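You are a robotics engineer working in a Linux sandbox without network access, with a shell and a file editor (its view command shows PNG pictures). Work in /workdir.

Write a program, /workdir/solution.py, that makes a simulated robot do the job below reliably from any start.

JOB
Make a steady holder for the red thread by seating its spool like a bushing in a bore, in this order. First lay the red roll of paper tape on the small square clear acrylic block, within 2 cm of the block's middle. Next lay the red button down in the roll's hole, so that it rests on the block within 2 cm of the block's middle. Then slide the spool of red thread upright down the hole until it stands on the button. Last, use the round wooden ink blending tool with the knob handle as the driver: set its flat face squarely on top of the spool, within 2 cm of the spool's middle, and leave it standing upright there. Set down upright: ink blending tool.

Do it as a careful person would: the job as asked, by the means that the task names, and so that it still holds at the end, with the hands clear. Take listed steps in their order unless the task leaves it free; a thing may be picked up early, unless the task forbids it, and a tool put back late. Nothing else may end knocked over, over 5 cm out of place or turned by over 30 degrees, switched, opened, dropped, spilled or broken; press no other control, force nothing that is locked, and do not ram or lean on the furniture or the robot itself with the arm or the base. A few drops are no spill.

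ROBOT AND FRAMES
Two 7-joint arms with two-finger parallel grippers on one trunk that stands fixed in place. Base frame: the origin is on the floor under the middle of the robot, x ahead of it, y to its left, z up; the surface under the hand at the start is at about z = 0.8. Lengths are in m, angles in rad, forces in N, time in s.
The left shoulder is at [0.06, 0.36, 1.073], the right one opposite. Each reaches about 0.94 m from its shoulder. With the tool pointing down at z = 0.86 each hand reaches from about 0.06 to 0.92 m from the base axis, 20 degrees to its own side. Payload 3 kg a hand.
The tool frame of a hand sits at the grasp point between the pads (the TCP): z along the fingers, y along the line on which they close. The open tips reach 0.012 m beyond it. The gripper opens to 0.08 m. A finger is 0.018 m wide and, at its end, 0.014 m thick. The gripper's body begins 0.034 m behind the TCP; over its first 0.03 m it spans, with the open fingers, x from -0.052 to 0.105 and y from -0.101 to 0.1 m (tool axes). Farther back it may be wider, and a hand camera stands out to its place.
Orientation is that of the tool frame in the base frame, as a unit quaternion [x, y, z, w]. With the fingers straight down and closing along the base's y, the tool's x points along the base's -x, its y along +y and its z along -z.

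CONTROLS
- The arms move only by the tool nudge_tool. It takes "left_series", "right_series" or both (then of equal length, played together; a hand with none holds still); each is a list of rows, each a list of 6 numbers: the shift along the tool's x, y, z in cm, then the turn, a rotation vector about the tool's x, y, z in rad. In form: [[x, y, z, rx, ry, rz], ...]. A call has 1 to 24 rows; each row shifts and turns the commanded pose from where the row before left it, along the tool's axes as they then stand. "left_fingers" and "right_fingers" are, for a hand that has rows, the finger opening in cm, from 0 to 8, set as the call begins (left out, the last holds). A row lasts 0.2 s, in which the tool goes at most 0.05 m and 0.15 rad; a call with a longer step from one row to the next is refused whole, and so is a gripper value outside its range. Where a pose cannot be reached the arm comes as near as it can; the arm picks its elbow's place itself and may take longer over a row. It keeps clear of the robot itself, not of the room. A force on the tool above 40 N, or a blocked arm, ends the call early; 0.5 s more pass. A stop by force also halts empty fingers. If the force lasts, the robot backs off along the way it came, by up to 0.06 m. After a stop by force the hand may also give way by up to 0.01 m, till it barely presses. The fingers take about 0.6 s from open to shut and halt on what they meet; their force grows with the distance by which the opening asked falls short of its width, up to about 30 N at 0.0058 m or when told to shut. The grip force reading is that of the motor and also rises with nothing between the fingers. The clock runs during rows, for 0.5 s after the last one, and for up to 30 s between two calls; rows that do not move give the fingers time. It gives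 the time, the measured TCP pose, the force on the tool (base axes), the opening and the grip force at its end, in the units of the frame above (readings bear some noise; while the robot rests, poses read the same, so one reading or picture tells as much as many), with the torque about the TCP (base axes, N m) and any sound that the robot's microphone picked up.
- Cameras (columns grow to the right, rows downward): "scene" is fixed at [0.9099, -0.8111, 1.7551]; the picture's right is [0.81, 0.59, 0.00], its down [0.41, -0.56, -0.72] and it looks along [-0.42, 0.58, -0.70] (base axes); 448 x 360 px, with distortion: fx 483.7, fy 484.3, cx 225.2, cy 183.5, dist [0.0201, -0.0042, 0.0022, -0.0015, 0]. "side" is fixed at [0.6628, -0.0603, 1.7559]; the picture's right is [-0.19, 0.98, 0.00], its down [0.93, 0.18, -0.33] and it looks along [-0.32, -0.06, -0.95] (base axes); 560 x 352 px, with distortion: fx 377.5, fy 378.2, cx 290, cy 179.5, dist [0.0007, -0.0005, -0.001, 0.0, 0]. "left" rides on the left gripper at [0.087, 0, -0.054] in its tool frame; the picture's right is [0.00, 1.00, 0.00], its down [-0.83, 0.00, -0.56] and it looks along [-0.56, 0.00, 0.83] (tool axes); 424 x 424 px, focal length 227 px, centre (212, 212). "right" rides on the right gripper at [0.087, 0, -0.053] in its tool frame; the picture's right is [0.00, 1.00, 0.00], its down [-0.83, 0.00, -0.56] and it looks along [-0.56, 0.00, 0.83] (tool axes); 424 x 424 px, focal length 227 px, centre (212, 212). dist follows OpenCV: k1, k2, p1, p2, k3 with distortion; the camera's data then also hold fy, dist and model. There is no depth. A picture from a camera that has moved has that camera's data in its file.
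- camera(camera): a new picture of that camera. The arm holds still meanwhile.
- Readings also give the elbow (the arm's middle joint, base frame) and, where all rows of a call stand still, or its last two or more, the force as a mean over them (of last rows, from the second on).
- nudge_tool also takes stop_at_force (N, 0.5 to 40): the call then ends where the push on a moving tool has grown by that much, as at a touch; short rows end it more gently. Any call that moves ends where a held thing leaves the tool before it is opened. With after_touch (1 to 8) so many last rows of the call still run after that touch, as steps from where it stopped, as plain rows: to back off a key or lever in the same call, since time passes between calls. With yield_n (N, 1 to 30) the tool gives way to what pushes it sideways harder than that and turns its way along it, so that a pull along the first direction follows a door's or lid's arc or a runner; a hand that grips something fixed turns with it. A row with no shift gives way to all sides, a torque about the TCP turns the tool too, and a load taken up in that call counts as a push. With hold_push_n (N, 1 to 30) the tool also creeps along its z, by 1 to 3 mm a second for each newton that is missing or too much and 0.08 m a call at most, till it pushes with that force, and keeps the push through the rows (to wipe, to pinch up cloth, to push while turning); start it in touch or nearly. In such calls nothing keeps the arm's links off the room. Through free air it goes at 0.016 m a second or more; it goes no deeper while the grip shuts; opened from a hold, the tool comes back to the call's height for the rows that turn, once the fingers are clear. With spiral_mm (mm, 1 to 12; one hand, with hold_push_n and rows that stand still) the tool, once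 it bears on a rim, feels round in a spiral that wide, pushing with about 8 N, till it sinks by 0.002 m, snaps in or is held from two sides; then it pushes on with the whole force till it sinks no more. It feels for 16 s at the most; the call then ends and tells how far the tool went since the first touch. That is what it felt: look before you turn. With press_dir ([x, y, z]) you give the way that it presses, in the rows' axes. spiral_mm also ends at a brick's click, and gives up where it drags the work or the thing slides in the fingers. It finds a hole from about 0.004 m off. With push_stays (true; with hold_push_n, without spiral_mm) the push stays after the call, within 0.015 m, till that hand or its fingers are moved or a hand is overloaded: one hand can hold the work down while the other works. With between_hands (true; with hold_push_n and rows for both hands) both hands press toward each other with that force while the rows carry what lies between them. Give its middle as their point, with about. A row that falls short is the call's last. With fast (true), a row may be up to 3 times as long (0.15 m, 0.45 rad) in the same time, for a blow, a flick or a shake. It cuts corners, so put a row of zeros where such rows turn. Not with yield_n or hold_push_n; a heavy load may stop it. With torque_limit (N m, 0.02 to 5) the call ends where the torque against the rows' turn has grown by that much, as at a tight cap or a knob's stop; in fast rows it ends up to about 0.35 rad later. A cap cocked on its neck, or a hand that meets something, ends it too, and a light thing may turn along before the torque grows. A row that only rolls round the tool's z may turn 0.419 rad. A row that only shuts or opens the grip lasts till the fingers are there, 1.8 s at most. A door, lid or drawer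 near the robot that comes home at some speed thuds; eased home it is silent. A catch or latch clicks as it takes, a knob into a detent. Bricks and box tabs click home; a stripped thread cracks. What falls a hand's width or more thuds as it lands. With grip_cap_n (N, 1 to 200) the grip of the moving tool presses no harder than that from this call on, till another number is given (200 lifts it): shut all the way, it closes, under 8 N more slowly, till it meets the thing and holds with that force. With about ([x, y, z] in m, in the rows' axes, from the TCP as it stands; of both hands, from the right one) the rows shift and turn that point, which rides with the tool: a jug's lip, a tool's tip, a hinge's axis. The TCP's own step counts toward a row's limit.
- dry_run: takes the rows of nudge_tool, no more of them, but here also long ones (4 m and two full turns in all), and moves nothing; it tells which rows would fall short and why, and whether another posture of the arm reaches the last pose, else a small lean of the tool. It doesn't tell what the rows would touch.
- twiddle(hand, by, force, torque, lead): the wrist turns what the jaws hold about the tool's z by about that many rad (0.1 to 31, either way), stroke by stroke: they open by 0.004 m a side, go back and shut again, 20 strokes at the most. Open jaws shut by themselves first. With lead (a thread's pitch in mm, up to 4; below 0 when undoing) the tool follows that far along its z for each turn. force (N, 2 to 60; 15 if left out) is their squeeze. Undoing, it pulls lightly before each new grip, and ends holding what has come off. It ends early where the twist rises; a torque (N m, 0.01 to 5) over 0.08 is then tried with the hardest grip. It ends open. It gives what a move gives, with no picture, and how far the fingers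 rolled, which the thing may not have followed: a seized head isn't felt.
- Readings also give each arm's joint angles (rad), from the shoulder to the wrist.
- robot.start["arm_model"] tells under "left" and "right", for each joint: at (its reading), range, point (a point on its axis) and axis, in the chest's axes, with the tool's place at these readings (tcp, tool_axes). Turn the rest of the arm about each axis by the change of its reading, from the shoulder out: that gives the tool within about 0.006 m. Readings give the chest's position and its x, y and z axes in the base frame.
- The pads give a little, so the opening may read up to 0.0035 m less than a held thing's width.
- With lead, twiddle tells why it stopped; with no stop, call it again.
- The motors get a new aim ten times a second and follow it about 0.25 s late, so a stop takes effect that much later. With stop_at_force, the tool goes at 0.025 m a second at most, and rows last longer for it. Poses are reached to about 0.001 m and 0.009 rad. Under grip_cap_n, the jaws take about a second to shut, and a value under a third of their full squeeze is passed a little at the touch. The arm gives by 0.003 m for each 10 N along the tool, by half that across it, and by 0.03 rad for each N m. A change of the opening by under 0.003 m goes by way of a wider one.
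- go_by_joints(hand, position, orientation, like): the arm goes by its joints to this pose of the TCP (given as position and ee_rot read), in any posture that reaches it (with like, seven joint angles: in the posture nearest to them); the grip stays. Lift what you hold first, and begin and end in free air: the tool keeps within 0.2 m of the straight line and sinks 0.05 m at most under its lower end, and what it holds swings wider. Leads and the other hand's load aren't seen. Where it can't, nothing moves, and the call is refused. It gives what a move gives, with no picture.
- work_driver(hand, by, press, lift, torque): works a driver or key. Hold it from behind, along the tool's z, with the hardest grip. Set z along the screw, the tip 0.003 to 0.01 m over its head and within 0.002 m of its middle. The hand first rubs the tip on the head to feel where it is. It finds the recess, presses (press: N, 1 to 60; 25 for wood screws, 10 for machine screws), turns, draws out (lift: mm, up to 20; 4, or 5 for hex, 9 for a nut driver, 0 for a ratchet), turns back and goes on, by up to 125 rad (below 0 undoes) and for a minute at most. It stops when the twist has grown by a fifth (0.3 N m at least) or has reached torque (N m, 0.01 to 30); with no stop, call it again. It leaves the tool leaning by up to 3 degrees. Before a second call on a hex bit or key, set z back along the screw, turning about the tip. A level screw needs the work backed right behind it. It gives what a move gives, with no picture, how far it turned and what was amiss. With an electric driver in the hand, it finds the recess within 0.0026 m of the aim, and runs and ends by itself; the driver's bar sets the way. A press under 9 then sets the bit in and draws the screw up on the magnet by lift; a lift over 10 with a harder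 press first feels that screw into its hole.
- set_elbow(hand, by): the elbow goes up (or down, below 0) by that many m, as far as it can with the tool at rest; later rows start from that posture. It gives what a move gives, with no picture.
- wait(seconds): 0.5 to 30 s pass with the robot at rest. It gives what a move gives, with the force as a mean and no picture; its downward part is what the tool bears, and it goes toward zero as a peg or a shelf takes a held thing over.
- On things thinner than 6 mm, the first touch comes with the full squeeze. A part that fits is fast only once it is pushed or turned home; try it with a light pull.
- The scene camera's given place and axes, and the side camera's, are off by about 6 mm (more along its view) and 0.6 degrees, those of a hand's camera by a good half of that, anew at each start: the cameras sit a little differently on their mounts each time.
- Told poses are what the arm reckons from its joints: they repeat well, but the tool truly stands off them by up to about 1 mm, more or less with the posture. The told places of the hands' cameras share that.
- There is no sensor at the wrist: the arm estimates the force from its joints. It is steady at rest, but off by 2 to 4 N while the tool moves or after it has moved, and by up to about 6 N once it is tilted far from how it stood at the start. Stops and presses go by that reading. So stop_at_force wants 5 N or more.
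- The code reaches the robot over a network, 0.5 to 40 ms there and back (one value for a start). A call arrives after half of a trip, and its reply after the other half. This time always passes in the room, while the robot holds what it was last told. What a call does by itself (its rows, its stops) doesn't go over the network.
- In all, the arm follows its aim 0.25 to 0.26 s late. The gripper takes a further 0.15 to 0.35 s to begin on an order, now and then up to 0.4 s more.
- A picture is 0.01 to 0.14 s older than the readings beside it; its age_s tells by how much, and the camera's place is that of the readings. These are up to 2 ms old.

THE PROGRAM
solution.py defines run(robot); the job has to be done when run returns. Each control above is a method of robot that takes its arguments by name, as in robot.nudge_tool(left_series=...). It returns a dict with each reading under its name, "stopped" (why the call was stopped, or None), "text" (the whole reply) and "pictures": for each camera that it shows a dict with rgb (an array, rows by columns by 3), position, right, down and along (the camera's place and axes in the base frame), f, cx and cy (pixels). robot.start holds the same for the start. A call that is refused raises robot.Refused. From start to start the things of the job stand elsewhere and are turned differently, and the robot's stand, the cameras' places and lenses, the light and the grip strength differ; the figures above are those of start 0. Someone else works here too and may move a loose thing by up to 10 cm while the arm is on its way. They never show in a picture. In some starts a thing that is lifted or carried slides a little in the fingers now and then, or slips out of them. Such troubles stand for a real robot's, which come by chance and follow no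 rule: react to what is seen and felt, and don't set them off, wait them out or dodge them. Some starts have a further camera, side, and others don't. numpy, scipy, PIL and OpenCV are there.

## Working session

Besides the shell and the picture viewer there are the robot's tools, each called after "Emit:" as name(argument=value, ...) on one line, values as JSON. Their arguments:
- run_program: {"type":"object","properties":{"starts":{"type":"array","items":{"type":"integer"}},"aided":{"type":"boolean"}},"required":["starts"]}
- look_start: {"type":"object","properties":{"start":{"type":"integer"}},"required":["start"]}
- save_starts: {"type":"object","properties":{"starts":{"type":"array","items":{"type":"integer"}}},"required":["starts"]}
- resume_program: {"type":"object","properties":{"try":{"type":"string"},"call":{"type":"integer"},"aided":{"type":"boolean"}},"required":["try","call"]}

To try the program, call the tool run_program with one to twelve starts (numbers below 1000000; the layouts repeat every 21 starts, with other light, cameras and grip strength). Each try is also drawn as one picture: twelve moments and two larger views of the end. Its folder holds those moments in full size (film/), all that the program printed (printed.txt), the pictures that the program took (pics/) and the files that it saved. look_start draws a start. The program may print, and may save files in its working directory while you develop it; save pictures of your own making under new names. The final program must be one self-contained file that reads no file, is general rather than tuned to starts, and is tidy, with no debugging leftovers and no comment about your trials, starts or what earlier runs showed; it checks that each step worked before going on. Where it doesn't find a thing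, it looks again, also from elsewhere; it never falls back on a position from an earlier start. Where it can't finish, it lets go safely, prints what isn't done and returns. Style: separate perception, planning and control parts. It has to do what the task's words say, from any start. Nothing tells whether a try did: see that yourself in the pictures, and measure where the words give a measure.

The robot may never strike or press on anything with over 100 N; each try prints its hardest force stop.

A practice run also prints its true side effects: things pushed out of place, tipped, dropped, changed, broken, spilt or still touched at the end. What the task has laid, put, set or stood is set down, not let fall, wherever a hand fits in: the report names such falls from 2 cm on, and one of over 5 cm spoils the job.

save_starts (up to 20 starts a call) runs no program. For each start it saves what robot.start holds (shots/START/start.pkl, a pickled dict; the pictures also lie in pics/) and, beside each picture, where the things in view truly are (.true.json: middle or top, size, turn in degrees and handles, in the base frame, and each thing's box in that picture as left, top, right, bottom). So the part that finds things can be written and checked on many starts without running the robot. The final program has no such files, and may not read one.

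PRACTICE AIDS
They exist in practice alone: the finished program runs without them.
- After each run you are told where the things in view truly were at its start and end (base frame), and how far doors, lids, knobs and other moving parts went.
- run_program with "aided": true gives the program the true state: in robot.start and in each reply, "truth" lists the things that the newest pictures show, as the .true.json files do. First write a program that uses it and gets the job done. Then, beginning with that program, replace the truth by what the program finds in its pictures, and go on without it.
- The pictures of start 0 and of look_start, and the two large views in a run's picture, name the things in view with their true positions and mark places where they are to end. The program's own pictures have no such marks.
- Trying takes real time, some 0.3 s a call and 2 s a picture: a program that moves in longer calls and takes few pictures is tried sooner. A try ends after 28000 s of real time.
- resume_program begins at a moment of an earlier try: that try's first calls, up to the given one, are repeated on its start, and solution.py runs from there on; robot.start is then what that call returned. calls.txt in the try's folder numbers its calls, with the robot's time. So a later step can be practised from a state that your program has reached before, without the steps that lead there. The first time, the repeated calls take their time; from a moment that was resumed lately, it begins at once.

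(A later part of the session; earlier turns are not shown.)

Emit:
run_program(starts=[0,3,9,11,12,13,14,17,19,21,24,30], aided=true)

```text
start 0: the program ran to its end; ended at 57 s after 27 calls; force stops 0; side effects: spool red tipped; blender tipped; picture: runs/062_start0/film.png
truly, at the start (base frame, m): red paper tape roll middle [0.353, -0.225, 0.807], turned -166.0 degrees; small acrylic block middle [0.662, -0.058, 0.809], turned -75.0 degrees; button middle [0.532, -0.38, 0.802], turned 92.0 degrees; thread spool middle [0.443, 0.155, 0.821], turned 37.0 degrees; ink blending tool middle [0.366, 0.137, 0.832], turned 111.0 degrees; large acrylic block middle [0.605, 0.225, 0.806], turned -82.0 degrees; cream note card middle [0.705, 0.225, 0.8], turned -87.0 degrees; white background card middle [0.62, 0.35, 0.8], turned -94.0 degrees; blue ink pad lid middle [0.805, 0.225, 0.812], turned -95.0 degrees; blue ink pad middle [0.805, 0.225, 0.807], turned -95.0 degrees; button middle [0.505, -0.25, 0.802], turned -90.0 degrees; noel stamp middle [0.785, 0.32, 0.813], turned -100.0 degrees; teal sparkle pen middle [0.577, -0.415, 0.806], turned 92.0 degrees; fine-tip glue bottle middle [0.505, -0.45, 0.812], turned -90.0 degrees; glue nozzle middle [0.545, -0.45, 0.812], turned -90.0 degrees; silver sparkle pen middle [0.614, -0.418, 0.806], turned 95.0 degrees
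truly, at the end (base frame, m): red paper tape roll middle [0.353, -0.224, 0.807], turned -166.0 degrees; small acrylic block middle [0.662, -0.058, 0.809], turned -75.0 degrees; button middle [0.532, -0.38, 0.802], turned 92.0 degrees; thread spool middle [0.339, -0.223, 0.829], turned 76.0 degrees; ink blending tool middle [0.396, 0.092, 0.813], turned -69.0 degrees; button middle [0.505, -0.25, 0.802], turned -90.0 degrees; fine-tip glue bottle middle [0.505, -0.45, 0.812], turned -90.0 degrees; teal sparkle pen middle [0.577, -0.415, 0.806], turned 92.0 degrees; glue nozzle middle [0.545, -0.45, 0.812], turned -90.0 degrees; silver sparkle pen middle [0.614, -0.418, 0.806], turned 95.0 degrees; teal pen cap middle [0.579, -0.47, 0.806], turned 92.0 degrees; gold sparkle pen middle [0.651, -0.422, 0.806], turned 98.0 degrees; silver pen cap middle [0.619, -0.474, 0.806], turned 95.0 degrees; medium silver snowflake middle [0.677, -0.048, 0.804], turned -88.0 degrees; wax picker middle [0.685, -0.397, 0.804], turned -3.0 degrees; art brush middle [0.565, 0.57, 0.805], turned -88.0 degrees
inhand [0.     0.026  0.     0.5236 0.2618]
roll | | F 0 -2 1 | r 0,0 y-166 t0 w 52.0
w 0.016 load [-0.0006 -0.0001  0.0271]
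land | -0.6 -0.1 -0.2 | F 2 -2 1 | r 3,-0 y-166 t0 sp t30 x-2.7 v1 h0.4 w 16.0
F12 a30 x-0.6 | -0.7 -0.2 -0.6 | F 2 -2 10 | r 3,-0 y-166 t0 sp t31 x-3.1 v1 h-0.4 w 16.0
F18 a30 x-0.6 | -0.7 -0.5 -0.8 | F 1 -3 16 | r 3,-0 y-166 t0 sp t31 x-3.1 v1 h-0.4 w 16.0
F24 a30 x-0.6 | 0.7 -0.5 -2.7 | F 4 0 22 | r 3,-0 y-166 t0 sp t36 x-2.6 v-0 h-0.4 w 16.0
F30 a30 x-0.6 | 2.3 -0.4 -5.7 | F 8 -1 22 | r 2,-0 y-166 t0 sp t43 x-2.6 v-0 h-0.7 w 16.0
F33 a30 x-0.6 | 1.6 -0.6 -8.5 | F 10 0 23 | r 0,-1 y-166 t0 sp t50 x-3.4 v-0 h0.2 w 16.0
released | 2.2 -1.4 31.8 | F 1 -2 -1 | r 0,-1 y-166 t0 sp t50 x-2.4 v-0 h0.2 w 44.0

start 3: the program ran to its end; ended at 63 s after 31 calls; force stops 0; side effects: spool red tipped; picture: runs/062_start3/film.png
truly, at the start (base frame, m): red paper tape roll middle [0.476, -0.167, 0.807], turned -82.0 degrees; small acrylic block middle [0.712, -0.008, 0.809], turned -75.0 degrees; button middle [0.416, -0.197, 0.802], turned 38.0 degrees; thread spool middle [0.588, 0.353, 0.821], turned -23.0 degrees; ink blending tool middle [0.462, 0.05, 0.832], turned -61.0 degrees; button middle [0.555, -0.2, 0.802], turned -90.0 degrees; medium silver snowflake middle [0.727, 0.003, 0.804], turned -88.0 degrees; large silver snowflake middle [0.784, -0.034, 0.804], turned -33.0 degrees; white card panel middle [0.768, -0.005, 0.804], turned -129.0 degrees; grid paper pad middle [0.774, -0.011, 0.802], turned -90.0 degrees; small silver snowflake middle [0.769, 0.033, 0.804], turned -67.0 degrees; aqua snowflake middle [0.882, -0.178, 0.817], turned -77.0 degrees; large acrylic block middle [0.655, 0.275, 0.806], turned -82.0 degrees; scratched cutting plate middle [0.901, -0.157, 0.814], turned -96.0 degrees; white background card middle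 [0.67, 0.4, 0.8], turned -94.0 degrees; silver sparkle pen middle [0.664, -0.368, 0.806], turned 95.0 degrees
truly, at the end (base frame, m): red paper tape roll middle [0.478, -0.168, 0.807], turned -82.0 degrees; small acrylic block middle [0.712, -0.008, 0.809], turned -75.0 degrees; button middle [0.416, -0.197, 0.802], turned 38.0 degrees; thread spool middle [0.468, -0.166, 0.831], turned -118.0 degrees; ink blending tool middle [0.462, 0.05, 0.832], turned -61.0 degrees; button middle [0.555, -0.2, 0.802], turned -90.0 degrees; teal sparkle pen middle [0.627, -0.364, 0.806], turned 92.0 degrees; fine-tip glue bottle middle [0.555, -0.4, 0.812], turned -90.0 degrees; glue nozzle middle [0.595, -0.4, 0.812], turned -90.0 degrees; silver sparkle pen middle [0.664, -0.368, 0.806], turned 95.0 degrees; gold sparkle pen middle [0.701, -0.372, 0.806], turned 98.0 degrees; teal pen cap middle [0.629, -0.42, 0.806], turned 92.0 degrees; medium silver snowflake middle [0.727, 0.003, 0.804], turned -88.0 degrees; wax picker middle [0.735, -0.347, 0.804], turned -3.0 degrees; silver pen cap middle [0.669, -0.424, 0.806], turned 95.0 degrees; white card panel middle [0.768, -0.005, 0.804], turned -129.0 degrees
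truly, parts that move: star punch button slides from 0 (shut) to 8 (open) mm: -0 at the start, -0 to -0 on the way, -0 at the end
inhand [18.      0.026   0.      0.5236  0.2618]
roll | | F 1 -2 -1 | r -0,0 y-82 t0 w 52.4
w 0.0161 load [-0.0002  0.0001  0.0253]
land | -0.3 0.6 5.1 | F 2 -1 2 | r 1,1 y-82 t0 sp t30 x-3.7 v0 h1.4 w 16.1
F12 a30 x-0.6 | -0.5 0.5 4.8 | F 2 0 5 | r 1,1 y-82 t0 sp t30 x-4.6 v0 h0.4 w 16.1
F18 a30 x-0.6 | -0.8 0.7 4.2 | F 3 -2 12 | r -0,0 y-82 t0 sp t30 x-3.7 v0 h0.4 w 16.1
F24 a30 x-0.6 | -1.0 0.7 4.1 | F 3 -3 16 | r -0,0 y-82 t0 sp t31 x-4.0 v0 h0.6 w 16.1
F30 a30 x-0.6 | -0.4 0.8 3.2 | F 5 -4 19 | r -0,0 y-82 t0 sp t33 x-4.6 v0 h0.0 w 16.1
F33 a30 x-0.6 | 1.5 1.0 -0.0 | F 5 -5 21 | r -0,1 y-82 t0 sp t41 x-4.9 v-0 h0.8 w 16.1
F33 a30 x-0.6 | 0.8 1.1 -1.9 | F 8 -3 22 | r -1,1 y-83 t0 sp t45 x-6.0 v-0 h-0.2 w 16.1
released | 0.7 1.0 38.0 | F -1 -1 2 | r -2,1 y-82 t0 sp t46 x-5.2 v-0 h1.1 w 44.1

start 9: the program ran to its end; ended at 74 s after 43 calls; force stops 1, the hardest at 40 N; side effects: spool red tipped; picture: runs/062_start9/film.png
truly, at the start (base frame, m): red paper tape roll middle [0.386, -0.15, 0.807], turned 68.0 degrees; small acrylic block middle [0.612, -0.108, 0.809], turned -75.0 degrees; button middle [0.475, -0.349, 0.802], turned -122.0 degrees; thread spool middle [0.399, 0.083, 0.821], turned 161.0 degrees; ink blending tool middle [0.316, 0.11, 0.832], turned -61.0 degrees; large acrylic block middle [0.555, 0.175, 0.806], turned -82.0 degrees; white background card middle [0.57, 0.3, 0.8], turned -94.0 degrees; cream note card middle [0.655, 0.175, 0.8], turned -87.0 degrees; button middle [0.455, -0.3, 0.802], turned -90.0 degrees; noel stamp middle [0.735, 0.27, 0.813], turned -100.0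 degrees; blue ink pad lid middle [0.755, 0.175, 0.812], turned -95.0 degrees; blue ink pad middle [0.755, 0.175, 0.807], turned -95.0 degrees; teal sparkle pen middle [0.527, -0.465, 0.806], turned 92.0 degrees; fine-tip glue bottle middle [0.455, -0.5, 0.812], turned -90.0 degrees; glue nozzle middle [0.495, -0.5, 0.812], turned -90.0 degrees; small silver snowflake middle [0.669, -0.067, 0.804], turned -67.0 degrees
truly, at the end (base frame, m): red paper tape roll middle [0.386, -0.153, 0.807], turned 67.0 degrees; small acrylic block middle [0.612, -0.108, 0.809], turned -75.0 degrees; button middle [0.475, -0.349, 0.802], turned -122.0 degrees; thread spool middle [0.373, -0.148, 0.829], turned -171.0 degrees; ink blending tool middle [0.316, 0.11, 0.832], turned -61.0 degrees; button middle [0.455, -0.3, 0.802], turned -90.0 degrees; medium silver snowflake middle [0.627, -0.098, 0.804], turned -88.0 degrees; white card panel middle [0.668, -0.105, 0.804], turned -129.0 degrees; grid paper pad middle [0.674, -0.111, 0.802], turned -90.0 degrees; small silver snowflake middle [0.669, -0.067, 0.804], turned -67.0 degrees; large silver snowflake middle [0.684, -0.134, 0.804], turned -33.0 degrees; teal sparkle pen middle [0.527, -0.465, 0.806], turned 92.0 degrees; fine-tip glue bottle middle [0.455, -0.5, 0.812], turned -90.0 degrees; large acrylic block middle [0.555, 0.175, 0.806], turned -82.0 degrees; glue nozzle middle [0.495, -0.5, 0.812], turned -90.0 degrees; art brush middle [0.515, 0.52, 0.805], turned -88.0 degrees
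inhand [0.     0.026  0.     0.3491 0.5934]
roll | | F 1 0 -1 | r 0,-0 y68 t0 w 52.1
w 0.016 load [-0.0001  0.      0.0257]
land | -1.0 0.3 0.2 | F -1 1 1 | r 2,1 y67 t0 sp t20 x-2.9 v-0 h-0.2 w 16.0
F12 a20 x-0.4 | -1.0 -0.3 -0.6 | F -1 4 12 | r 2,-0 y67 t0 sp t20 x-2.9 v-0 h-0.2 w 16.0
F18 a20 x-0.4 | -1.0 -0.7 -0.8 | F 0 7 21 | r 2,-1 y67 t0 sp t21 x-2.3 v0 h-1.0 w 16.0
F24 a20 x-0.4 | -0.6 -0.8 -0.6 | F 0 6 25 | r 2,-1 y67 t0 sp t21 x-2.3 v0 h-1.0 w 16.0
F30 a20 x-0.4 | -0.4 -1.3 -0.8 | F 1 6 29 | r 2,-1 y67 t0 sp t21 x-2.3 v0 h-1.0 w 16.0
F33 a20 x-0.4 | -0.1 -1.7 -1.5 | F 1 6 36 | r 2,-1 y67 t0 sp t22 x-2.7 v0 h-0.9 w 16.0
F33 a20 x-0.4 | -0.1 -1.8 -1.4 | F 1 1 28 | r 2,-1 y67 t0 sp t22 x-2.7 v0 h-0.9 w 16.0
F32 a20 x0.6 | 0.4 -1.8 -2.0 | F -1 0 33 | r 2,-1 y67 t0 sp t24 x-2.4 v0 h-0.6 w 16.0
F32 a20 x1.6 | 1.1 -1.7 -2.0 | F -3 -3 28 | r 2,-1 y67 t0 sp t25 x-2.8 v0 h-0.4 w 16.0
F32 a20 x-0.4 | 1.0 -1.6 -2.2 | F 2 -3 33 | r 2,-1 y67 t0 sp t25 x-2.8 v0 h-0.4 w 16.0
F32 a20 x-1.4 | 0.3 -1.2 -2.2 | F 6 -4 30 | r 1,-1 y67 t0 sp t25 x-1.5 v-0 h-0.4 w 16.0
F32 a20 x-2.4 | -0.5 -1.0 -2.4 | F 9 -3 34 | r 1,-1 y67 t0 sp t25 x-2.8 v0 h-0.4 w 16.0
F32 a20 x-0.4 | -0.8 -0.8 -2.4 | F 5 -4 29 | r 1,-1 y67 t0 sp t25 x-2.8 v0 h-0.4 w 16.0
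F32 a23 x-0.4 | -0.9 -0.7 -2.6 | F 2 -3 30 | r -1,-0 y67 t0 sp t28 x-1.5 v0 h-0.9 w 16.0
F32 a26 x-0.4 | -0.6 -0.1 -3.6 | F 2 -5 29 | r -1,-0 y67 t0 sp t33 x-2.2 v1 h-1.0 w 16.0
F32 a28 x-0.4 | 0.1 0.0 -4.9 | F 5 -6 28 | r -1,1 y67 t0 sp t40 x-2.1 v0 h-0.4 w 16.0
F32 a31 x-0.4 | 0.9 0.5 -6.7 | F 5 -3 26 | r -1,1 y68 t0 sp t48 x-2.9 v-0 h-0.4 w 16.0
F32 a34 x-0.4 STOP | 1.2 2.0 -6.6 | F -1 -1 2 | r -1,2 y67 t0 sp t49 x-3.6 v1 h-0.1 w 16.0
released | 1.3 2.4 33.4 | F -1 1 0 | r -1,3 y67 t0 sp t50 x-2.5 v0 h0.2 w 44.1

start 11: the program ran to its end; ended at 77 s after 40 calls; force stops 2, the hardest at 40 N; side effects: spool red is still touched; picture: runs/062_start11/film.png
truly, at the start (base frame, m): red paper tape roll middle [0.453, -0.152, 0.807], turned 178.0 degrees; small acrylic block middle [0.662, -0.008, 0.809], turned -75.0 degrees; button middle [0.529, -0.237, 0.802], turned 15.0 degrees; thread spool middle [0.47, 0.342, 0.821], turned -110.0 degrees; ink blending tool middle [0.499, 0.271, 0.832], turned -133.0 degrees; wax picker middle [0.685, -0.347, 0.804], turned -3.0 degrees; button middle [0.505, -0.2, 0.802], turned -90.0 degrees; silver sparkle pen middle [0.614, -0.368, 0.806], turned 95.0 degrees; gold sparkle pen middle [0.651, -0.372, 0.806], turned 98.0 degrees; teal sparkle pen middle [0.577, -0.364, 0.806], turned 92.0 degrees; aqua snowflake middle [0.832, -0.178, 0.817], turned -77.0 degrees; large silver snowflake middle [0.734, -0.034, 0.804], turned -33.0 degrees; scratched cutting plate middle [0.851, -0.157, 0.814], turned -96.0 degrees; glue nozzle middle [0.545, -0.4, 0.812], turned -90.0 degrees; frosted base plate middle [0.852, -0.162, 0.807], turned -97.0 degrees; silver pen cap middle [0.619, -0.424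, 0.806], turned 95.0 degrees
truly, at the end (base frame, m): red paper tape roll middle [0.443, -0.15, 0.807], turned 176.0 degrees; small acrylic block middle [0.662, -0.008, 0.809], turned -75.0 degrees; button middle [0.529, -0.237, 0.802], turned 15.0 degrees; thread spool middle [0.444, -0.151, 0.836], turned -128.0 degrees; ink blending tool middle [0.499, 0.271, 0.832], turned -133.0 degrees; button middle [0.505, -0.2, 0.802], turned -90.0 degrees; teal sparkle pen middle [0.577, -0.364, 0.806], turned 92.0 degrees; fine-tip glue bottle middle [0.505, -0.4, 0.812], turned -90.0 degrees; glue nozzle middle [0.545, -0.4, 0.812], turned -90.0 degrees; silver sparkle pen middle [0.614, -0.368, 0.806], turned 95.0 degrees; medium silver snowflake middle [0.677, 0.003, 0.804], turned -88.0 degrees; gold sparkle pen middle [0.651, -0.372, 0.806], turned 98.0 degrees; teal pen cap middle [0.579, -0.42, 0.806], turned 92.0 degrees; wax picker middle [0.685, -0.347, 0.804], turned -3.0 degrees; white card panel middle [0.718, -0.005, 0.804], turned -129.0 degrees; grid paper pad middle [0.724, -0.011, 0.802], turned -90.0 degrees
truly, parts that move: die press crank turns from 0 (shut) to 1440 (open) degrees: 0 at the start, 0 to 0 on the way, 0 at the end; star punch button slides from 0 (shut) to 8 (open) mm: -0 at the start, -0 to -0 on the way, -0 at the end
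inhand [0.     0.026  1.     0.5585 0.7854]
roll | | F -1 1 0 | r 0,-0 y178 t0 w 51.9
w 0.0159 load [0.0002 0.     0.0257]
land | -1.3 0.1 -0.1 | F -2 1 2 | r 2,1 y178 t0 sp t32 x-2.8 v-0 h-0.2 w 15.9
F12 a32 x-0.6 | -0.9 0.1 -0.3 | F 0 0 8 | r 2,1 y178 t0 sp t32 x-2.8 v-0 h-0.2 w 15.9
F18 a32 x-0.6 | -1.0 0.2 -0.5 | F 1 -2 14 | r 2,1 y178 t0 sp t32 x-2.8 v-0 h-0.2 w 15.9
F24 a32 x-0.6 | -1.1 0.5 -0.4 | F 1 -1 17 | r 2,1 y178 t0 sp t33 x-3.1 v-0 h0.0 w 15.9
F30 a32 x-0.6 | -1.1 0.7 -0.7 | F 2 -2 23 | r 2,2 y178 t0 sp t33 x-3.1 v-0 h-1.0 w 15.9
F33 a32 x-0.6 | -1.1 0.9 -0.9 | F 2 -1 28 | r 2,2 y178 t0 sp t34 x-3.5 v-0 h-0.8 w 15.9
F33 a32 x-0.6 | -1.1 0.8 -1.3 | F 3 -2 30 | r 2,2 y178 t0 sp t34 x-3.5 v-0 h-0.8 w 15.9
F32 a32 x0.4 | -1.0 1.0 -1.4 | F 0 -1 32 | r 2,2 y177 t0 sp t34 x-2.5 v0 h-0.8 w 16.0
F32 a32 x1.4 | -0.8 1.0 -1.5 | F -4 0 31 | r 2,2 y177 t0 sp t34 x-2.5 v0 h-0.8 w 16.0
F32 a32 x-0.6 | -0.8 0.9 -1.6 | F -1 1 31 | r 2,2 y177 t0 sp t34 x-2.5 v0 h-0.8 w 16.0
F32 a32 x-1.6 STOP | -0.6 0.8 -0.5 | F 0 0 4 | r 3,2 y176 t0 sp t34 x-3.5 v-0 h0.2 w 16.0
F32 a32 x-2.6 | -2.0 1.5 -0.7 | F 2 0 10 | r 0,2 y176 t0 sp t33 x-2.2 v0 h0.0 w 15.9
F32 a32 x-0.6 | -1.7 1.6 -0.9 | F -2 0 13 | r 0,2 y176 t0 sp t33 x-2.2 v0 h0.0 w 15.9
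F32 a35 x-0.6 | -1.7 1.8 -0.9 | F -2 2 21 | r 0,2 y176 t0 sp t36 x-1.8 v-0 h-0.4 w 15.9
F32 a37 x-0.6 | -1.5 1.6 0.2 | F -1 1 30 | r 1,2 y176 t1 sp t38 x-2.4 v-0 h1.1 w 15.9
F32 a40 x-0.6 | -0.7 1.7 1.2 | F -2 2 34 | r 1,2 y176 t4 sp t41 x-2.0 v-1 h1.8 w 15.9
F32 a42 x-0.6 STOP | 0.4 1.5 2.1 | F 0 0 4 | r 3,2 y176 t0 sp t42 x-1.7 v0 h2.1 w 15.9
F32 a45 x-0.6 | 0.4 1.5 3.9 | F 1 0 19 | r 3,2 y176 t0 sp t43 x-2.0 v0 h4.3 w 15.9
released | -0.3 1.5 43.3 | F -1 0 1 | r 10,1 y176 t0 sp t5 x-3.2 v1 h-0.4 w 43.9

start 12: the program ran to its end; ended at 76 s after 40 calls; force stops 3, the hardest at 45 N; side effects: none; picture: runs/062_start12/film.png
truly, at the start (base frame, m): red paper tape roll middle [0.351, -0.222, 0.807], turned -99.0 degrees; small acrylic block middle [0.612, -0.058, 0.809], turned -75.0 degrees; button middle [0.469, -0.198, 0.802], turned 61.0 degrees; thread spool middle [0.352, 0.154, 0.821], turned 98.0 degrees; ink blending tool middle [0.474, 0.296, 0.832], turned 38.0 degrees; button middle [0.455, -0.25, 0.802], turned -90.0 degrees; silver sparkle pen middle [0.564, -0.418, 0.806], turned 95.0 degrees; teal sparkle pen middle [0.527, -0.415, 0.806], turned 92.0 degrees; gold sparkle pen middle [0.601, -0.422, 0.806], turned 98.0 degrees; wax picker middle [0.635, -0.397, 0.804], turned -3.0 degrees; glue nozzle middle [0.495, -0.45, 0.812], turned -90.0 degrees; aqua snowflake middle [0.781, -0.228, 0.817], turned -77.0 degrees; silver pen cap middle [0.569, -0.474, 0.806], turned 95.0 degrees; teal pen cap middle [0.529, -0.47, 0.806], turned 92.0 degrees; fine-tip glue bottle middle [0.455, -0.45, 0.812], turned -90.0 degrees; gold pen cap middle [0.608, -0.477, 0.806], turned 98.0 degrees
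truly, at the end (base frame, m): red paper tape roll middle [0.319, -0.15, 0.807], turned -101.0 degrees; small acrylic block middle [0.612, -0.058, 0.809], turned -75.0 degrees; button middle [0.469, -0.198, 0.802], turned 61.0 degrees; thread spool middle [0.341, -0.21, 0.821], turned 126.0 degrees; ink blending tool middle [0.474, 0.296, 0.832], turned 38.0 degrees; button middle [0.455, -0.25, 0.802], turned -90.0 degrees; fine-tip glue bottle middle [0.455, -0.45, 0.812], turned -90.0 degrees; teal sparkle pen middle [0.527, -0.415, 0.806], turned 92.0 degrees; glue nozzle middle [0.495, -0.45, 0.812], turned -90.0 degrees; silver sparkle pen middle [0.564, -0.418, 0.806], turned 95.0 degrees; teal pen cap middle [0.529, -0.47, 0.806], turned 92.0 degrees; gold sparkle pen middle [0.601, -0.422, 0.806], turned 98.0 degrees; medium silver snowflake middle [0.627, -0.048, 0.804], turned -88.0 degrees; wax picker middle [0.635, -0.397, 0.804], turned -3.0 degrees; silver pen cap middle [0.569, -0.474, 0.806], turned 95.0 degrees; art brush middle [0.515, 0.57, 0.805], turned -88.0 degrees
inhand [0.     0.041  0.     0.2618 0.4887]
roll | | F 0 0 0 | r 42,-66 y-101 t0 w 51.7
w 0.0269 load [-0.0005  0.      0.0405]
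land | 0.1 0.3 -11.6 | F 1 0 3 | r 42,-66 y-101 t0 w 26.9
F12 a15 x-0.3 | -1.0 -0.5 -11.7 | F -2 2 12 | r 42,-66 y-101 t0 w 26.9
F18 a15 x-0.3 | -2.4 -1.5 -12.8 | F -2 1 24 | r 42,-66 y-101 t0 w 26.9
F24 a15 x-0.3 | -2.0 -0.9 -13.2 | F -3 2 25 | r 42,-66 y-101 t0 w 26.9
F30 a15 x-0.3 | -0.9 -0.4 -15.4 | F -2 0 24 | r 42,-66 y-101 t0 w 26.7
F33 a15 x-0.3 STOP | -2.5 -1.5 -16.5 | F 1 -1 4 | r 42,-66 y-101 t0 w 26.9
F33 a15 x-0.3 | -4.4 -1.9 -17.5 | F -1 0 25 | r 42,-66 y-101 t0 w 26.9
F32 a15 x0.7 STOP | -4.5 -2.6 -17.5 | F 1 0 6 | r 42,-66 y-101 t0 w 27.1
F32 a15 x1.7 | -4.7 -3.0 -17.9 | F -2 2 27 | r 42,-66 y-101 t0 w 26.9
F32 a15 x-0.3 STOP | -4.8 -3.3 -18.7 | F 0 0 0 | r 42,-66 y-101 t0 w 27.1
F32 a15 x-1.3 | -5.8 -2.2 -20.3 | F 1 -2 7 | r 42,-66 y-101 t0 w 27.1
F32 a15 x-2.3 STOP | -4.1 -1.1 -24.8 | F 1 1 0 | r 42,-66 y-101 t0 w 16.8
F32 a15 x-0.3 | -3.7 -1.6 -25.1 | F -1 3 20 | r 42,-66 y-101 t0 w 16.1
F32 a18 x-0.3 | -2.7 -1.3 -26.8 | F -4 0 26 | r 42,-66 y-101 t0 w 16.3
F32 a20 x-0.3 | -0.7 -0.9 -27.5 | F -4 -1 22 | r 42,-66 y-101 t0 w 16.1
F32 a23 x-0.3 | -0.6 -1.2 -29.0 | F 1 3 23 | r 42,-66 y-101 t0 w 16.1
F32 a25 x-0.3 | -1.9 -1.7 -29.1 | F -1 4 24 | r 42,-66 y-101 t0 w 16.1
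F32 a28 x-0.3 | -2.0 -3.1 -30.4 | F -1 4 26 | r 42,-66 y-101 t0 w 16.3
released | -1.5 -2.5 10.3 | F 1 1 0 | r 42,-66 y-101 t0 w 44.2

start 13: the program ran to its end; ended at 65 s after 33 calls; force stops 0; side effects: spool red tipped; picture: runs/062_start13/film.png
truly, at the start (base frame, m): red paper tape roll middle [0.415, -0.08, 0.807], turned 54.0 degrees; small acrylic block middle [0.712, -0.058, 0.809], turned -75.0 degrees; button middle [0.368, -0.225, 0.802], turned 15.0 degrees; thread spool middle [0.477, 0.347, 0.821], turned 139.0 degrees; ink blending tool middle [0.449, 0.15, 0.832], turned 43.0 degrees; button middle [0.555, -0.25, 0.802], turned -90.0 degrees; medium silver snowflake middle [0.727, -0.048, 0.804], turned -88.0 degrees; white card panel middle [0.768, -0.055, 0.804], turned -129.0 degrees; grid paper pad middle [0.774, -0.061, 0.802], turned -90.0 degrees; small silver snowflake middle [0.769, -0.017, 0.804], turned -67.0 degrees; large silver snowflake middle [0.784, -0.084, 0.804], turned -33.0 degrees; large acrylic block middle [0.655, 0.225, 0.806], turned -82.0 degrees; white background card middle [0.67, 0.35, 0.8], turned -94.0 degrees; teal sparkle pen middle [0.627, -0.415, 0.806], turned 92.0 degrees; silver sparkle pen middle [0.664, -0.418, 0.806], turned 95.0 degrees; fine-tip glue bottle middle [0.555, -0.45, 0.812], turned -90.0 degrees
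truly, at the end (base frame, m): red paper tape roll middle [0.433, -0.081, 0.807], turned 53.0 degrees; small acrylic block middle [0.712, -0.058, 0.809], turned -75.0 degrees; button middle [0.368, -0.225, 0.802], turned 15.0 degrees; thread spool middle [0.42, -0.079, 0.83], turned 39.0 degrees; ink blending tool middle [0.449, 0.15, 0.832], turned 43.0 degrees; button middle [0.555, -0.25, 0.802], turned -90.0 degrees; medium silver snowflake middle [0.727, -0.048, 0.804], turned -88.0 degrees; white card panel middle [0.768, -0.055, 0.804], turned -129.0 degrees; small silver snowflake middle [0.769, -0.017, 0.804], turned -67.0 degrees; grid paper pad middle [0.774, -0.061, 0.802], turned -90.0 degrees; large silver snowflake middle [0.784, -0.084, 0.804], turned -33.0 degrees; large acrylic block middle [0.655, 0.225, 0.806], turned -82.0 degrees; teal sparkle pen middle [0.627, -0.415, 0.806], turned 92.0 degrees; fine-tip glue bottle middle [0.555, -0.45, 0.812], turned -90.0 degrees; glue nozzle middle [0.595, -0.45, 0.812], turned -90.0 degrees; silver sparkle pen middle [0.664, -0.418, 0.806], turned 95.0 degrees
truly, parts that move: star punch button slides from 0 (shut) to 8 (open) mm: -0 at the start, -0 to -0 on the way, -0 at the end
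inhand [18.      0.041   0.      0.2618  0.4887]
roll | | F 1 1 0 | r -0,-0 y54 t0 w 51.4
w 0.0269 load [-0.0002  0.0001  0.0401]
land | -0.4 0.1 4.6 | F 2 0 1 | r -0,-0 y54 t0 sp t15 x-1.4 v0 h0.3 w 26.7
F12 a15 x-0.3 | -0.7 0.3 4.5 | F 3 -1 7 | r -0,-0 y54 t0 sp t15 x-1.4 v0 h0.3 w 26.7
F18 a15 x-0.3 | -0.9 0.4 4.4 | F 3 -1 13 | r -0,1 y54 t0 sp t15 x-2.1 v-1 h0.3 w 26.7
F24 a15 x-0.3 | -0.9 0.6 4.3 | F 4 -2 18 | r -0,1 y54 t0 sp t16 x-2.8 v-0 h-0.6 w 26.7
F30 a15 x-0.3 | -0.1 1.0 3.8 | F 6 -2 25 | r -0,1 y54 t0 sp t17 x-2.2 v0 h-0.5 w 26.7
F33 a15 x-0.3 | 1.8 2.8 0.2 | F 9 2 23 | r -1,0 y54 t0 sp t24 x-3.7 v1 h-0.6 w 26.9
F33 a15 x-0.3 | 0.4 -1.3 -10.4 | F 4 2 7 | r -17,-5 y55 t0 sp t50 x-4.1 v1 h0.2 w 26.7
released | 0.3 -1.3 30.2 | F 1 1 -1 | r -18,-5 y53 t0 sp t51 x-3.7 v2 h1.5 w 43.7

start 14: the program ran to its end; ended at 89 s after 52 calls; force stops 0; side effects: none; picture: runs/062_start14/film.png
truly, at the start (base frame, m): red paper tape roll middle [0.37, -0.2, 0.807], turned -168.0 degrees; small acrylic block middle [0.612, -0.008, 0.809], turned -75.0 degrees; button middle [0.462, -0.336, 0.802], turned 15.0 degrees; thread spool middle [0.496, 0.062, 0.821], turned 2.0 degrees; ink blending tool middle [0.383, 0.068, 0.832], turned -7.0 degrees; small silver snowflake middle [0.669, 0.033, 0.804], turned -67.0 degrees; medium silver snowflake middle [0.627, 0.003, 0.804], turned -88.0 degrees; white card panel middle [0.668, -0.005, 0.804], turned -129.0 degrees; large acrylic block middle [0.555, 0.275, 0.806], turned -82.0 degrees; grid paper pad middle [0.674, -0.011, 0.802], turned -90.0 degrees; cream note card middle [0.655, 0.275, 0.8], turned -87.0 degrees; large silver snowflake middle [0.684, -0.034, 0.804], turned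 -33.0 degrees; blue ink pad lid middle [0.755, 0.275, 0.812], turned -95.0 degrees; blue ink pad middle [0.755, 0.275, 0.807], turned -95.0 degrees; fine-tip glue bottle middle [0.455, -0.4, 0.812], turned -90.0 degrees; glue nozzle middle [0.495, -0.4, 0.812], turned -90.0 degrees
truly, at the end (base frame, m): red paper tape roll middle [0.347, -0.197, 0.807], turned -168.0 degrees; small acrylic block middle [0.612, -0.008, 0.809], turned -75.0 degrees; button middle [0.462, -0.336, 0.802], turned 15.0 degrees; thread spool middle [0.347, -0.197, 0.836], turned 41.0 degrees; ink blending tool middle [0.383, 0.068, 0.832], turned -7.0 degrees; button middle [0.455, -0.2, 0.802], turned -90.0 degrees; fine-tip glue bottle middle [0.455, -0.4, 0.812], turned -90.0 degrees; teal sparkle pen middle [0.527, -0.364, 0.806], turned 92.0 degrees; glue nozzle middle [0.495, -0.4, 0.812], turned -90.0 degrees; silver sparkle pen middle [0.564, -0.368, 0.806], turned 95.0 degrees; teal pen cap middle [0.529, -0.42, 0.806], turned 92.0 degrees; gold sparkle pen middle [0.601, -0.372, 0.806], turned 98.0 degrees; silver pen cap middle [0.569, -0.424, 0.806], turned 95.0 degrees; wax picker middle [0.635, -0.347, 0.804], turned -3.0 degrees; medium silver snowflake middle [0.627, 0.003, 0.804], turned -88.0 degrees; gold pen cap middle [0.608, -0.427, 0.806], turned 98.0 degrees
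rock [0 0]
roll | | F 0 0 0 | r -0,-0 y-168 t0 w 52.0
w 0.0268 load [ 0.0006 -0.0001  0.0412]
land | -0.5 -0.0 -0.5 | F -2 0 2 | r -0,-0 y-168 t0 sp t0 x0.0 v0 h-0.5 w 26.8
released | 0.7 -0.1 39.4 | F 0 2 -1 | r -0,-0 y-168 t0 sp t1 x-0.4 v0 h-0.4 w 43.7
touch | 6.2 0.3 41.9 | F 0 1 -1 | r -0,-0 y-168 t0 sp t0 x0.0 v0 h-0.5 w 0.0
F12 a0 x6.0 | 5.9 0.2 41.7 | F 2 3 6 | r -0,-0 y-168 t0 sp t0 x0.0 v0 h-0.5 w 0.0
F20 a0 x6.0 | 5.5 -0.3 41.8 | F 4 4 15 | r -1,-0 y-168 t0 sp t0 x0.0 v0 h-0.5 w 0.0
F26 a0 x6.0 | 5.3 -0.6 41.7 | F 3 4 23 | r -1,-1 y-168 t0 sp t0 x0.0 v0 h-0.5 w 0.0
F30 a0 x6.0 | 4.9 -0.9 41.7 | F 5 5 32 | r -2,-1 y-168 t0 sp t0 x0.0 v0 h-0.5 w 0.0
F30 a0 x6.0 | 5.0 -1.0 41.6 | F 2 5 28 | r -2,-1 y-168 t0 sp t0 x0.0 v0 h-0.5 w 0.0
F30 a0 x7.6 | 5.3 -1.0 41.5 | F -2 3 31 | r -2,-1 y-168 t0 sp t1 x-0.4 v0 h-0.4 w 0.0
F30 a0 x9.2 | 6.5 -0.8 41.6 | F -8 2 26 | r -1,-1 y-168 t1 sp t1 x0.6 v0 h-0.4 w 0.0
F30 a0 x10.8 | 8.0 -1.0 41.6 | F -10 2 30 | r -0,-2 y-168 t1 sp t2 x0.2 v0 h-0.4 w 0.0
F30 a0 x12.4 | 10.0 -0.9 41.5 | F -10 1 29 | r 2,-2 y-168 t2 sp t2 x0.2 v0 h-0.4 w 0.0
F30 a0 x14.0 | 12.1 -0.9 41.7 | F -12 2 32 | r 4,-2 y-168 t2 sp t2 x0.2 v0 h-0.4 w 0.0
F30 a0 x15.6 | 15.1 -0.8 42.0 | F -11 1 31 | r 6,-1 y-168 t2 sp t3 x-0.1 v0 h-0.4 w 0.0
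F30 a0 x17.2 | 16.6 -0.5 41.9 | F -12 0 31 | r 8,-1 y-168 t2 sp t3 x-0.1 v0 h-0.4 w 0.0
F30 a0 x18.8 | 18.8 -0.3 41.8 | F -12 1 31 | r 10,-1 y-168 t2 sp t3 x-0.1 v0 h-0.4 w 0.0
F30 a0 x20.4 | 20.8 0.1 42.1 | F -11 1 27 | r 11,-1 y-168 t2 sp t4 x0.5 v0 h-0.4 w 0.0
F30 a0 x22.0 | 21.8 0.3 42.0 | F -11 1 30 | r 13,-1 y-168 t2 sp t3 x-0.1 v0 h-0.4 w 0.0
F30 a0 x23.6 | 23.2 0.1 41.8 | F -10 2 31 | r 15,-0 y-168 t2 sp t3 x-0.1 v0 h-0.4 w 0.0
F30 a0 x25.2 | 25.3 -0.0 42.0 | F -10 1 29 | r 17,-0 y-168 t2 sp t3 x-0.1 v0 h-0.4 w 0.0
F30 a0 x26.8 | 26.6 -0.2 42.0 | F -10 3 32 | r 18,-1 y-168 t2 sp t3 x-0.1 v0 h-0.4 w 0.0
F30 a0 x28.4 | 29.6 0.0 42.1 | F -10 2 30 | r 20,-1 y-168 t2 sp t4 x0.5 v0 h-0.4 w 0.0
F30 a0 x30.0 | 30.2 -0.0 41.8 | F -9 3 30 | r 22,-1 y-168 t2 sp t3 x-0.1 v0 h-0.4 w 0.0
released | 31.3 -0.6 81.9 | F 1 2 0 | r 23,-1 y-168 t0 sp t1 x-0.4 v0 h-0.4 w 43.4

start 17: the program ran to its end; ended at 86 s after 51 calls; force stops 0; side effects: none; picture: runs/062_start17/film.png
truly, at the start (base frame, m): red paper tape roll middle [0.462, -0.198, 0.807], turned 77.0 degrees; small acrylic block middle [0.612, -0.058, 0.809], turned -75.0 degrees; button middle [0.282, -0.089, 0.802], turned 174.0 degrees; thread spool middle [0.353, 0.146, 0.821], turned 20.0 degrees; ink blending tool middle [0.426, 0.223, 0.832], turned 118.0 degrees; large acrylic block middle [0.555, 0.225, 0.806], turned -82.0 degrees; white background card middle [0.57, 0.35, 0.8], turned -94.0 degrees; cream note card middle [0.655, 0.225, 0.8], turned -87.0 degrees; button middle [0.455, -0.25, 0.802], turned -90.0 degrees; medium silver snowflake middle [0.627, -0.048, 0.804], turned -88.0 degrees; large silver snowflake middle [0.684, -0.084, 0.804], turned -33.0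 degrees; white card panel middle [0.668, -0.055, 0.804], turned -129.0 degrees; grid paper pad middle [0.674, -0.061, 0.802], turned -90.0 degrees; noel stamp middle [0.735, 0.32, 0.813], turned -100.0 degrees; small silver snowflake middle [0.669, -0.017, 0.804], turned -67.0 degrees; blue ink pad lid middle [0.755, 0.225, 0.812], turned -95.0 degrees
truly, at the end (base frame, m): red paper tape roll middle [0.44, -0.192, 0.807], turned 77.0 degrees; small acrylic block middle [0.612, -0.058, 0.809], turned -75.0 degrees; button middle [0.282, -0.089, 0.802], turned 174.0 degrees; thread spool middle [0.44, -0.192, 0.836], turned 36.0 degrees; ink blending tool middle [0.426, 0.223, 0.832], turned 118.0 degrees; button middle [0.455, -0.25, 0.802], turned -90.0 degrees; teal sparkle pen middle [0.527, -0.415, 0.806], turned 92.0 degrees; medium silver snowflake middle [0.627, -0.048, 0.804], turned -88.0 degrees; silver sparkle pen middle [0.564, -0.418, 0.806], turned 95.0 degrees; fine-tip glue bottle middle [0.455, -0.45, 0.812], turned -90.0 degrees; glue nozzle middle [0.495, -0.45, 0.812], turned -90.0 degrees; gold sparkle pen middle [0.601, -0.422, 0.806], turned 98.0 degrees; white card panel middle [0.668, -0.055, 0.804], turned -129.0 degrees; large silver snowflake middle [0.684, -0.084, 0.804], turned -33.0 degrees; grid paper pad middle [0.674, -0.061, 0.802], turned -90.0 degrees; wax picker middle [0.635, -0.397, 0.804], turned -3.0 degrees
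rock [ 0.     -0.0007]
roll | | F -1 3 -2 | r -0,0 y77 t0 w 52.0
w 0.0267 load [-0.0004 -0.      0.0413]
land | -0.4 -0.2 -0.1 | F 3 0 0 | r -0,0 y77 t0 sp t0 x0.0 v0 h-0.5 w 26.7
released | -0.4 -0.4 39.6 | F 2 1 -2 | r -0,0 y77 t0 sp t0 x0.0 v0 h-0.5 w 43.7
touch | 6.4 0.6 41.8 | F 2 0 0 | r -0,0 y77 t0 sp t0 x0.0 v0 h-0.5 w 0.0
F12 a0 x6.0 | 5.9 -0.5 41.9 | F 5 2 8 | r -1,-1 y77 t0 sp t0 x0.0 v0 h-0.5 w 0.0
F20 a0 x6.0 | 5.4 -0.8 41.8 | F 7 4 17 | r -1,-1 y77 t0 sp t0 x0.0 v0 h-0.5 w 0.0
F26 a0 x6.0 | 5.1 -1.1 41.9 | F 7 3 25 | r -2,-1 y77 t0 sp t0 x0.0 v0 h-0.5 w 0.0
F30 a0 x6.0 | 5.1 -1.2 41.8 | F 7 4 30 | r -2,-1 y77 t0 sp t0 x0.0 v0 h-0.5 w 0.0
F30 a0 x6.0 | 4.9 -1.2 41.8 | F 6 2 30 | r -2,-1 y77 t0 sp t0 x0.0 v0 h-0.5 w 0.0
F30 a0 x7.6 | 5.3 -1.0 41.8 | F 2 0 28 | r -2,-1 y77 t0 sp t1 x-0.4 v0 h-0.4 w 0.0
F30 a0 x9.2 | 6.3 -0.8 41.6 | F -3 -1 27 | r -1,-1 y77 t1 sp t1 x-0.4 v0 h-0.4 w 0.0
F30 a0 x10.8 | 8.3 -0.6 41.7 | F -5 -2 28 | r 0,-1 y77 t2 sp t2 x0.5 v-1 h-0.4 w 0.0
F30 a0 x12.4 | 10.2 -0.3 41.5 | F -6 -1 30 | r 1,-2 y77 t2 sp t2 x0.2 v0 h-0.4 w 0.0
F30 a0 x14.0 | 12.0 -0.5 41.8 | F -7 -1 31 | r 3,-1 y77 t2 sp t2 x0.2 v0 h-0.4 w 0.0
F30 a0 x15.6 | 14.5 -0.6 41.8 | F -6 -1 30 | r 5,-2 y77 t2 sp t2 x0.2 v0 h-0.4 w 0.0
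F30 a0 x17.2 | 16.5 -0.3 41.8 | F -7 -2 30 | r 7,-1 y77 t2 sp t3 x0.8 v0 h-0.4 w 0.0
F30 a0 x18.8 | 18.4 0.1 41.8 | F -8 -2 30 | r 9,-1 y77 t2 sp t3 x-0.1 v0 h-0.4 w 0.0
F30 a0 x20.4 | 20.1 0.0 41.6 | F -9 -1 32 | r 11,-0 y77 t2 sp t2 x0.5 v-1 h-0.4 w 0.0
F30 a0 x22.0 | 22.4 0.3 41.7 | F -8 1 27 | r 13,-1 y77 t2 sp t3 x-0.1 v0 h-0.4 w 0.0
F30 a0 x23.6 | 23.5 -0.5 41.7 | F -8 1 30 | r 14,-1 y77 t2 sp t2 x0.5 v-1 h-0.4 w 0.0
F30 a0 x25.2 | 25.0 -0.1 41.6 | F -9 0 31 | r 17,-1 y77 t2 sp t2 x0.2 v0 h-0.4 w 0.0
F30 a0 x26.8 | 26.9 -0.0 41.8 | F -9 0 29 | r 19,-1 y77 t2 sp t3 x-0.1 v0 h-0.4 w 0.0
F30 a0 x28.4 | 28.0 -0.0 41.7 | F -8 -1 32 | r 20,-0 y77 t2 sp t2 x0.2 v0 h-0.4 w 0.0
F30 a0 x30.0 | 30.2 -0.1 41.9 | F -8 1 30 | r 22,-1 y77 t2 sp t3 x-0.1 v0 h-0.4 w 0.0
released | 31.0 -0.0 82.5 | F 1 1 -1 | r 23,-1 y77 t0 sp t0 x0.0 v0 h-0.5 w 43.7

start 19: the program ran to its end; ended at 94 s after 55 calls; force stops 0; side effects: none; picture: runs/062_start19/film.png
truly, at the start (base frame, m): red paper tape roll middle [0.397, -0.197, 0.807], turned -78.0 degrees; small acrylic block middle [0.662, -0.058, 0.809], turned -75.0 degrees; button middle [0.515, -0.376, 0.802], turned -1.0 degrees; thread spool middle [0.545, 0.051, 0.821], turned -8.0 degrees; ink blending tool middle [0.333, -0.061, 0.832], turned 94.0 degrees; glue nozzle middle [0.545, -0.45, 0.812], turned -90.0 degrees; fine-tip glue bottle middle [0.505, -0.45, 0.812], turned -90.0 degrees; teal sparkle pen middle [0.577, -0.414, 0.806], turned 92.0 degrees; silver sparkle pen middle [0.614, -0.418, 0.806], turned 95.0 degrees; teal pen cap middle [0.579, -0.47, 0.806], turned 92.0 degrees; gold sparkle pen middle [0.651, -0.422, 0.806], turned 98.0 degrees; silver pen cap middle [0.619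, -0.474, 0.806], turned 95.0 degrees; gold pen cap middle [0.658, -0.477, 0.806], turned 98.0 degrees; wax picker middle [0.685, -0.397, 0.804], turned -3.0 degrees; button middle [0.505, -0.25, 0.802], turned -90.0 degrees; medium snowflake die middle [0.595, -0.575, 0.8], turned -90.0 degrees
truly, at the end (base frame, m): red paper tape roll middle [0.373, -0.194, 0.807], turned -78.0 degrees; small acrylic block middle [0.662, -0.058, 0.809], turned -75.0 degrees; button middle [0.515, -0.376, 0.802], turned -1.0 degrees; thread spool middle [0.373, -0.194, 0.836], turned 37.0 degrees; ink blending tool middle [0.333, -0.061, 0.832], turned 94.0 degrees; button middle [0.505, -0.25, 0.802], turned -90.0 degrees; fine-tip glue bottle middle [0.505, -0.45, 0.812], turned -90.0 degrees; teal sparkle pen middle [0.577, -0.414, 0.806], turned 92.0 degrees; glue nozzle middle [0.545, -0.45, 0.812], turned -90.0 degrees; silver sparkle pen middle [0.614, -0.418, 0.806], turned 95.0 degrees; medium silver snowflake middle [0.677, -0.047, 0.804], turned -88.0 degrees; teal pen cap middle [0.579, -0.47, 0.806], turned 92.0 degrees; gold sparkle pen middle [0.651, -0.422, 0.806], turned 98.0 degrees; wax picker middle [0.685, -0.397, 0.804], turned -3.0 degrees; white card panel middle [0.718, -0.055, 0.804], turned -129.0 degrees; silver pen cap middle [0.619, -0.474, 0.806], turned 95.0 degrees
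rock [18  0]
roll | | F 2 -2 0 | r -0,1 y-78 t0 w 51.5
w 0.027 load [ 0.0001 -0.0001  0.0416]
land | 0.1 -0.4 -0.4 | F 0 -1 0 | r -0,1 y-78 t0 sp t0 x0.1 v-1 h-0.5 w 27.0
released | -0.1 -0.5 38.9 | F 3 -3 0 | r -0,1 y-78 t0 sp t1 x-0.4 v0 h-0.4 w 43.9
touch | 6.4 -0.3 42.4 | F 0 -2 0 | r -0,1 y-78 t0 sp t0 x0.0 v0 h-0.5 w 0.0
F12 a0 x6.0 | 5.4 -0.8 42.1 | F 4 -1 11 | r -1,0 y-78 t0 sp t0 x0.1 v-1 h-0.5 w 0.0
F20 a0 x6.0 | 5.3 -0.9 42.0 | F 5 2 18 | r -1,-1 y-78 t0 sp t0 x0.0 v0 h-0.5 w 0.0
F26 a0 x6.0 | 4.9 -1.0 42.0 | F 7 1 28 | r -1,-1 y-78 t0 sp t0 x0.0 v0 h-0.5 w 0.0
F30 a0 x6.0 | 4.6 -0.9 42.1 | F 7 -1 29 | r -1,-1 y-78 t0 sp t0 x0.0 v0 h-0.5 w 0.0
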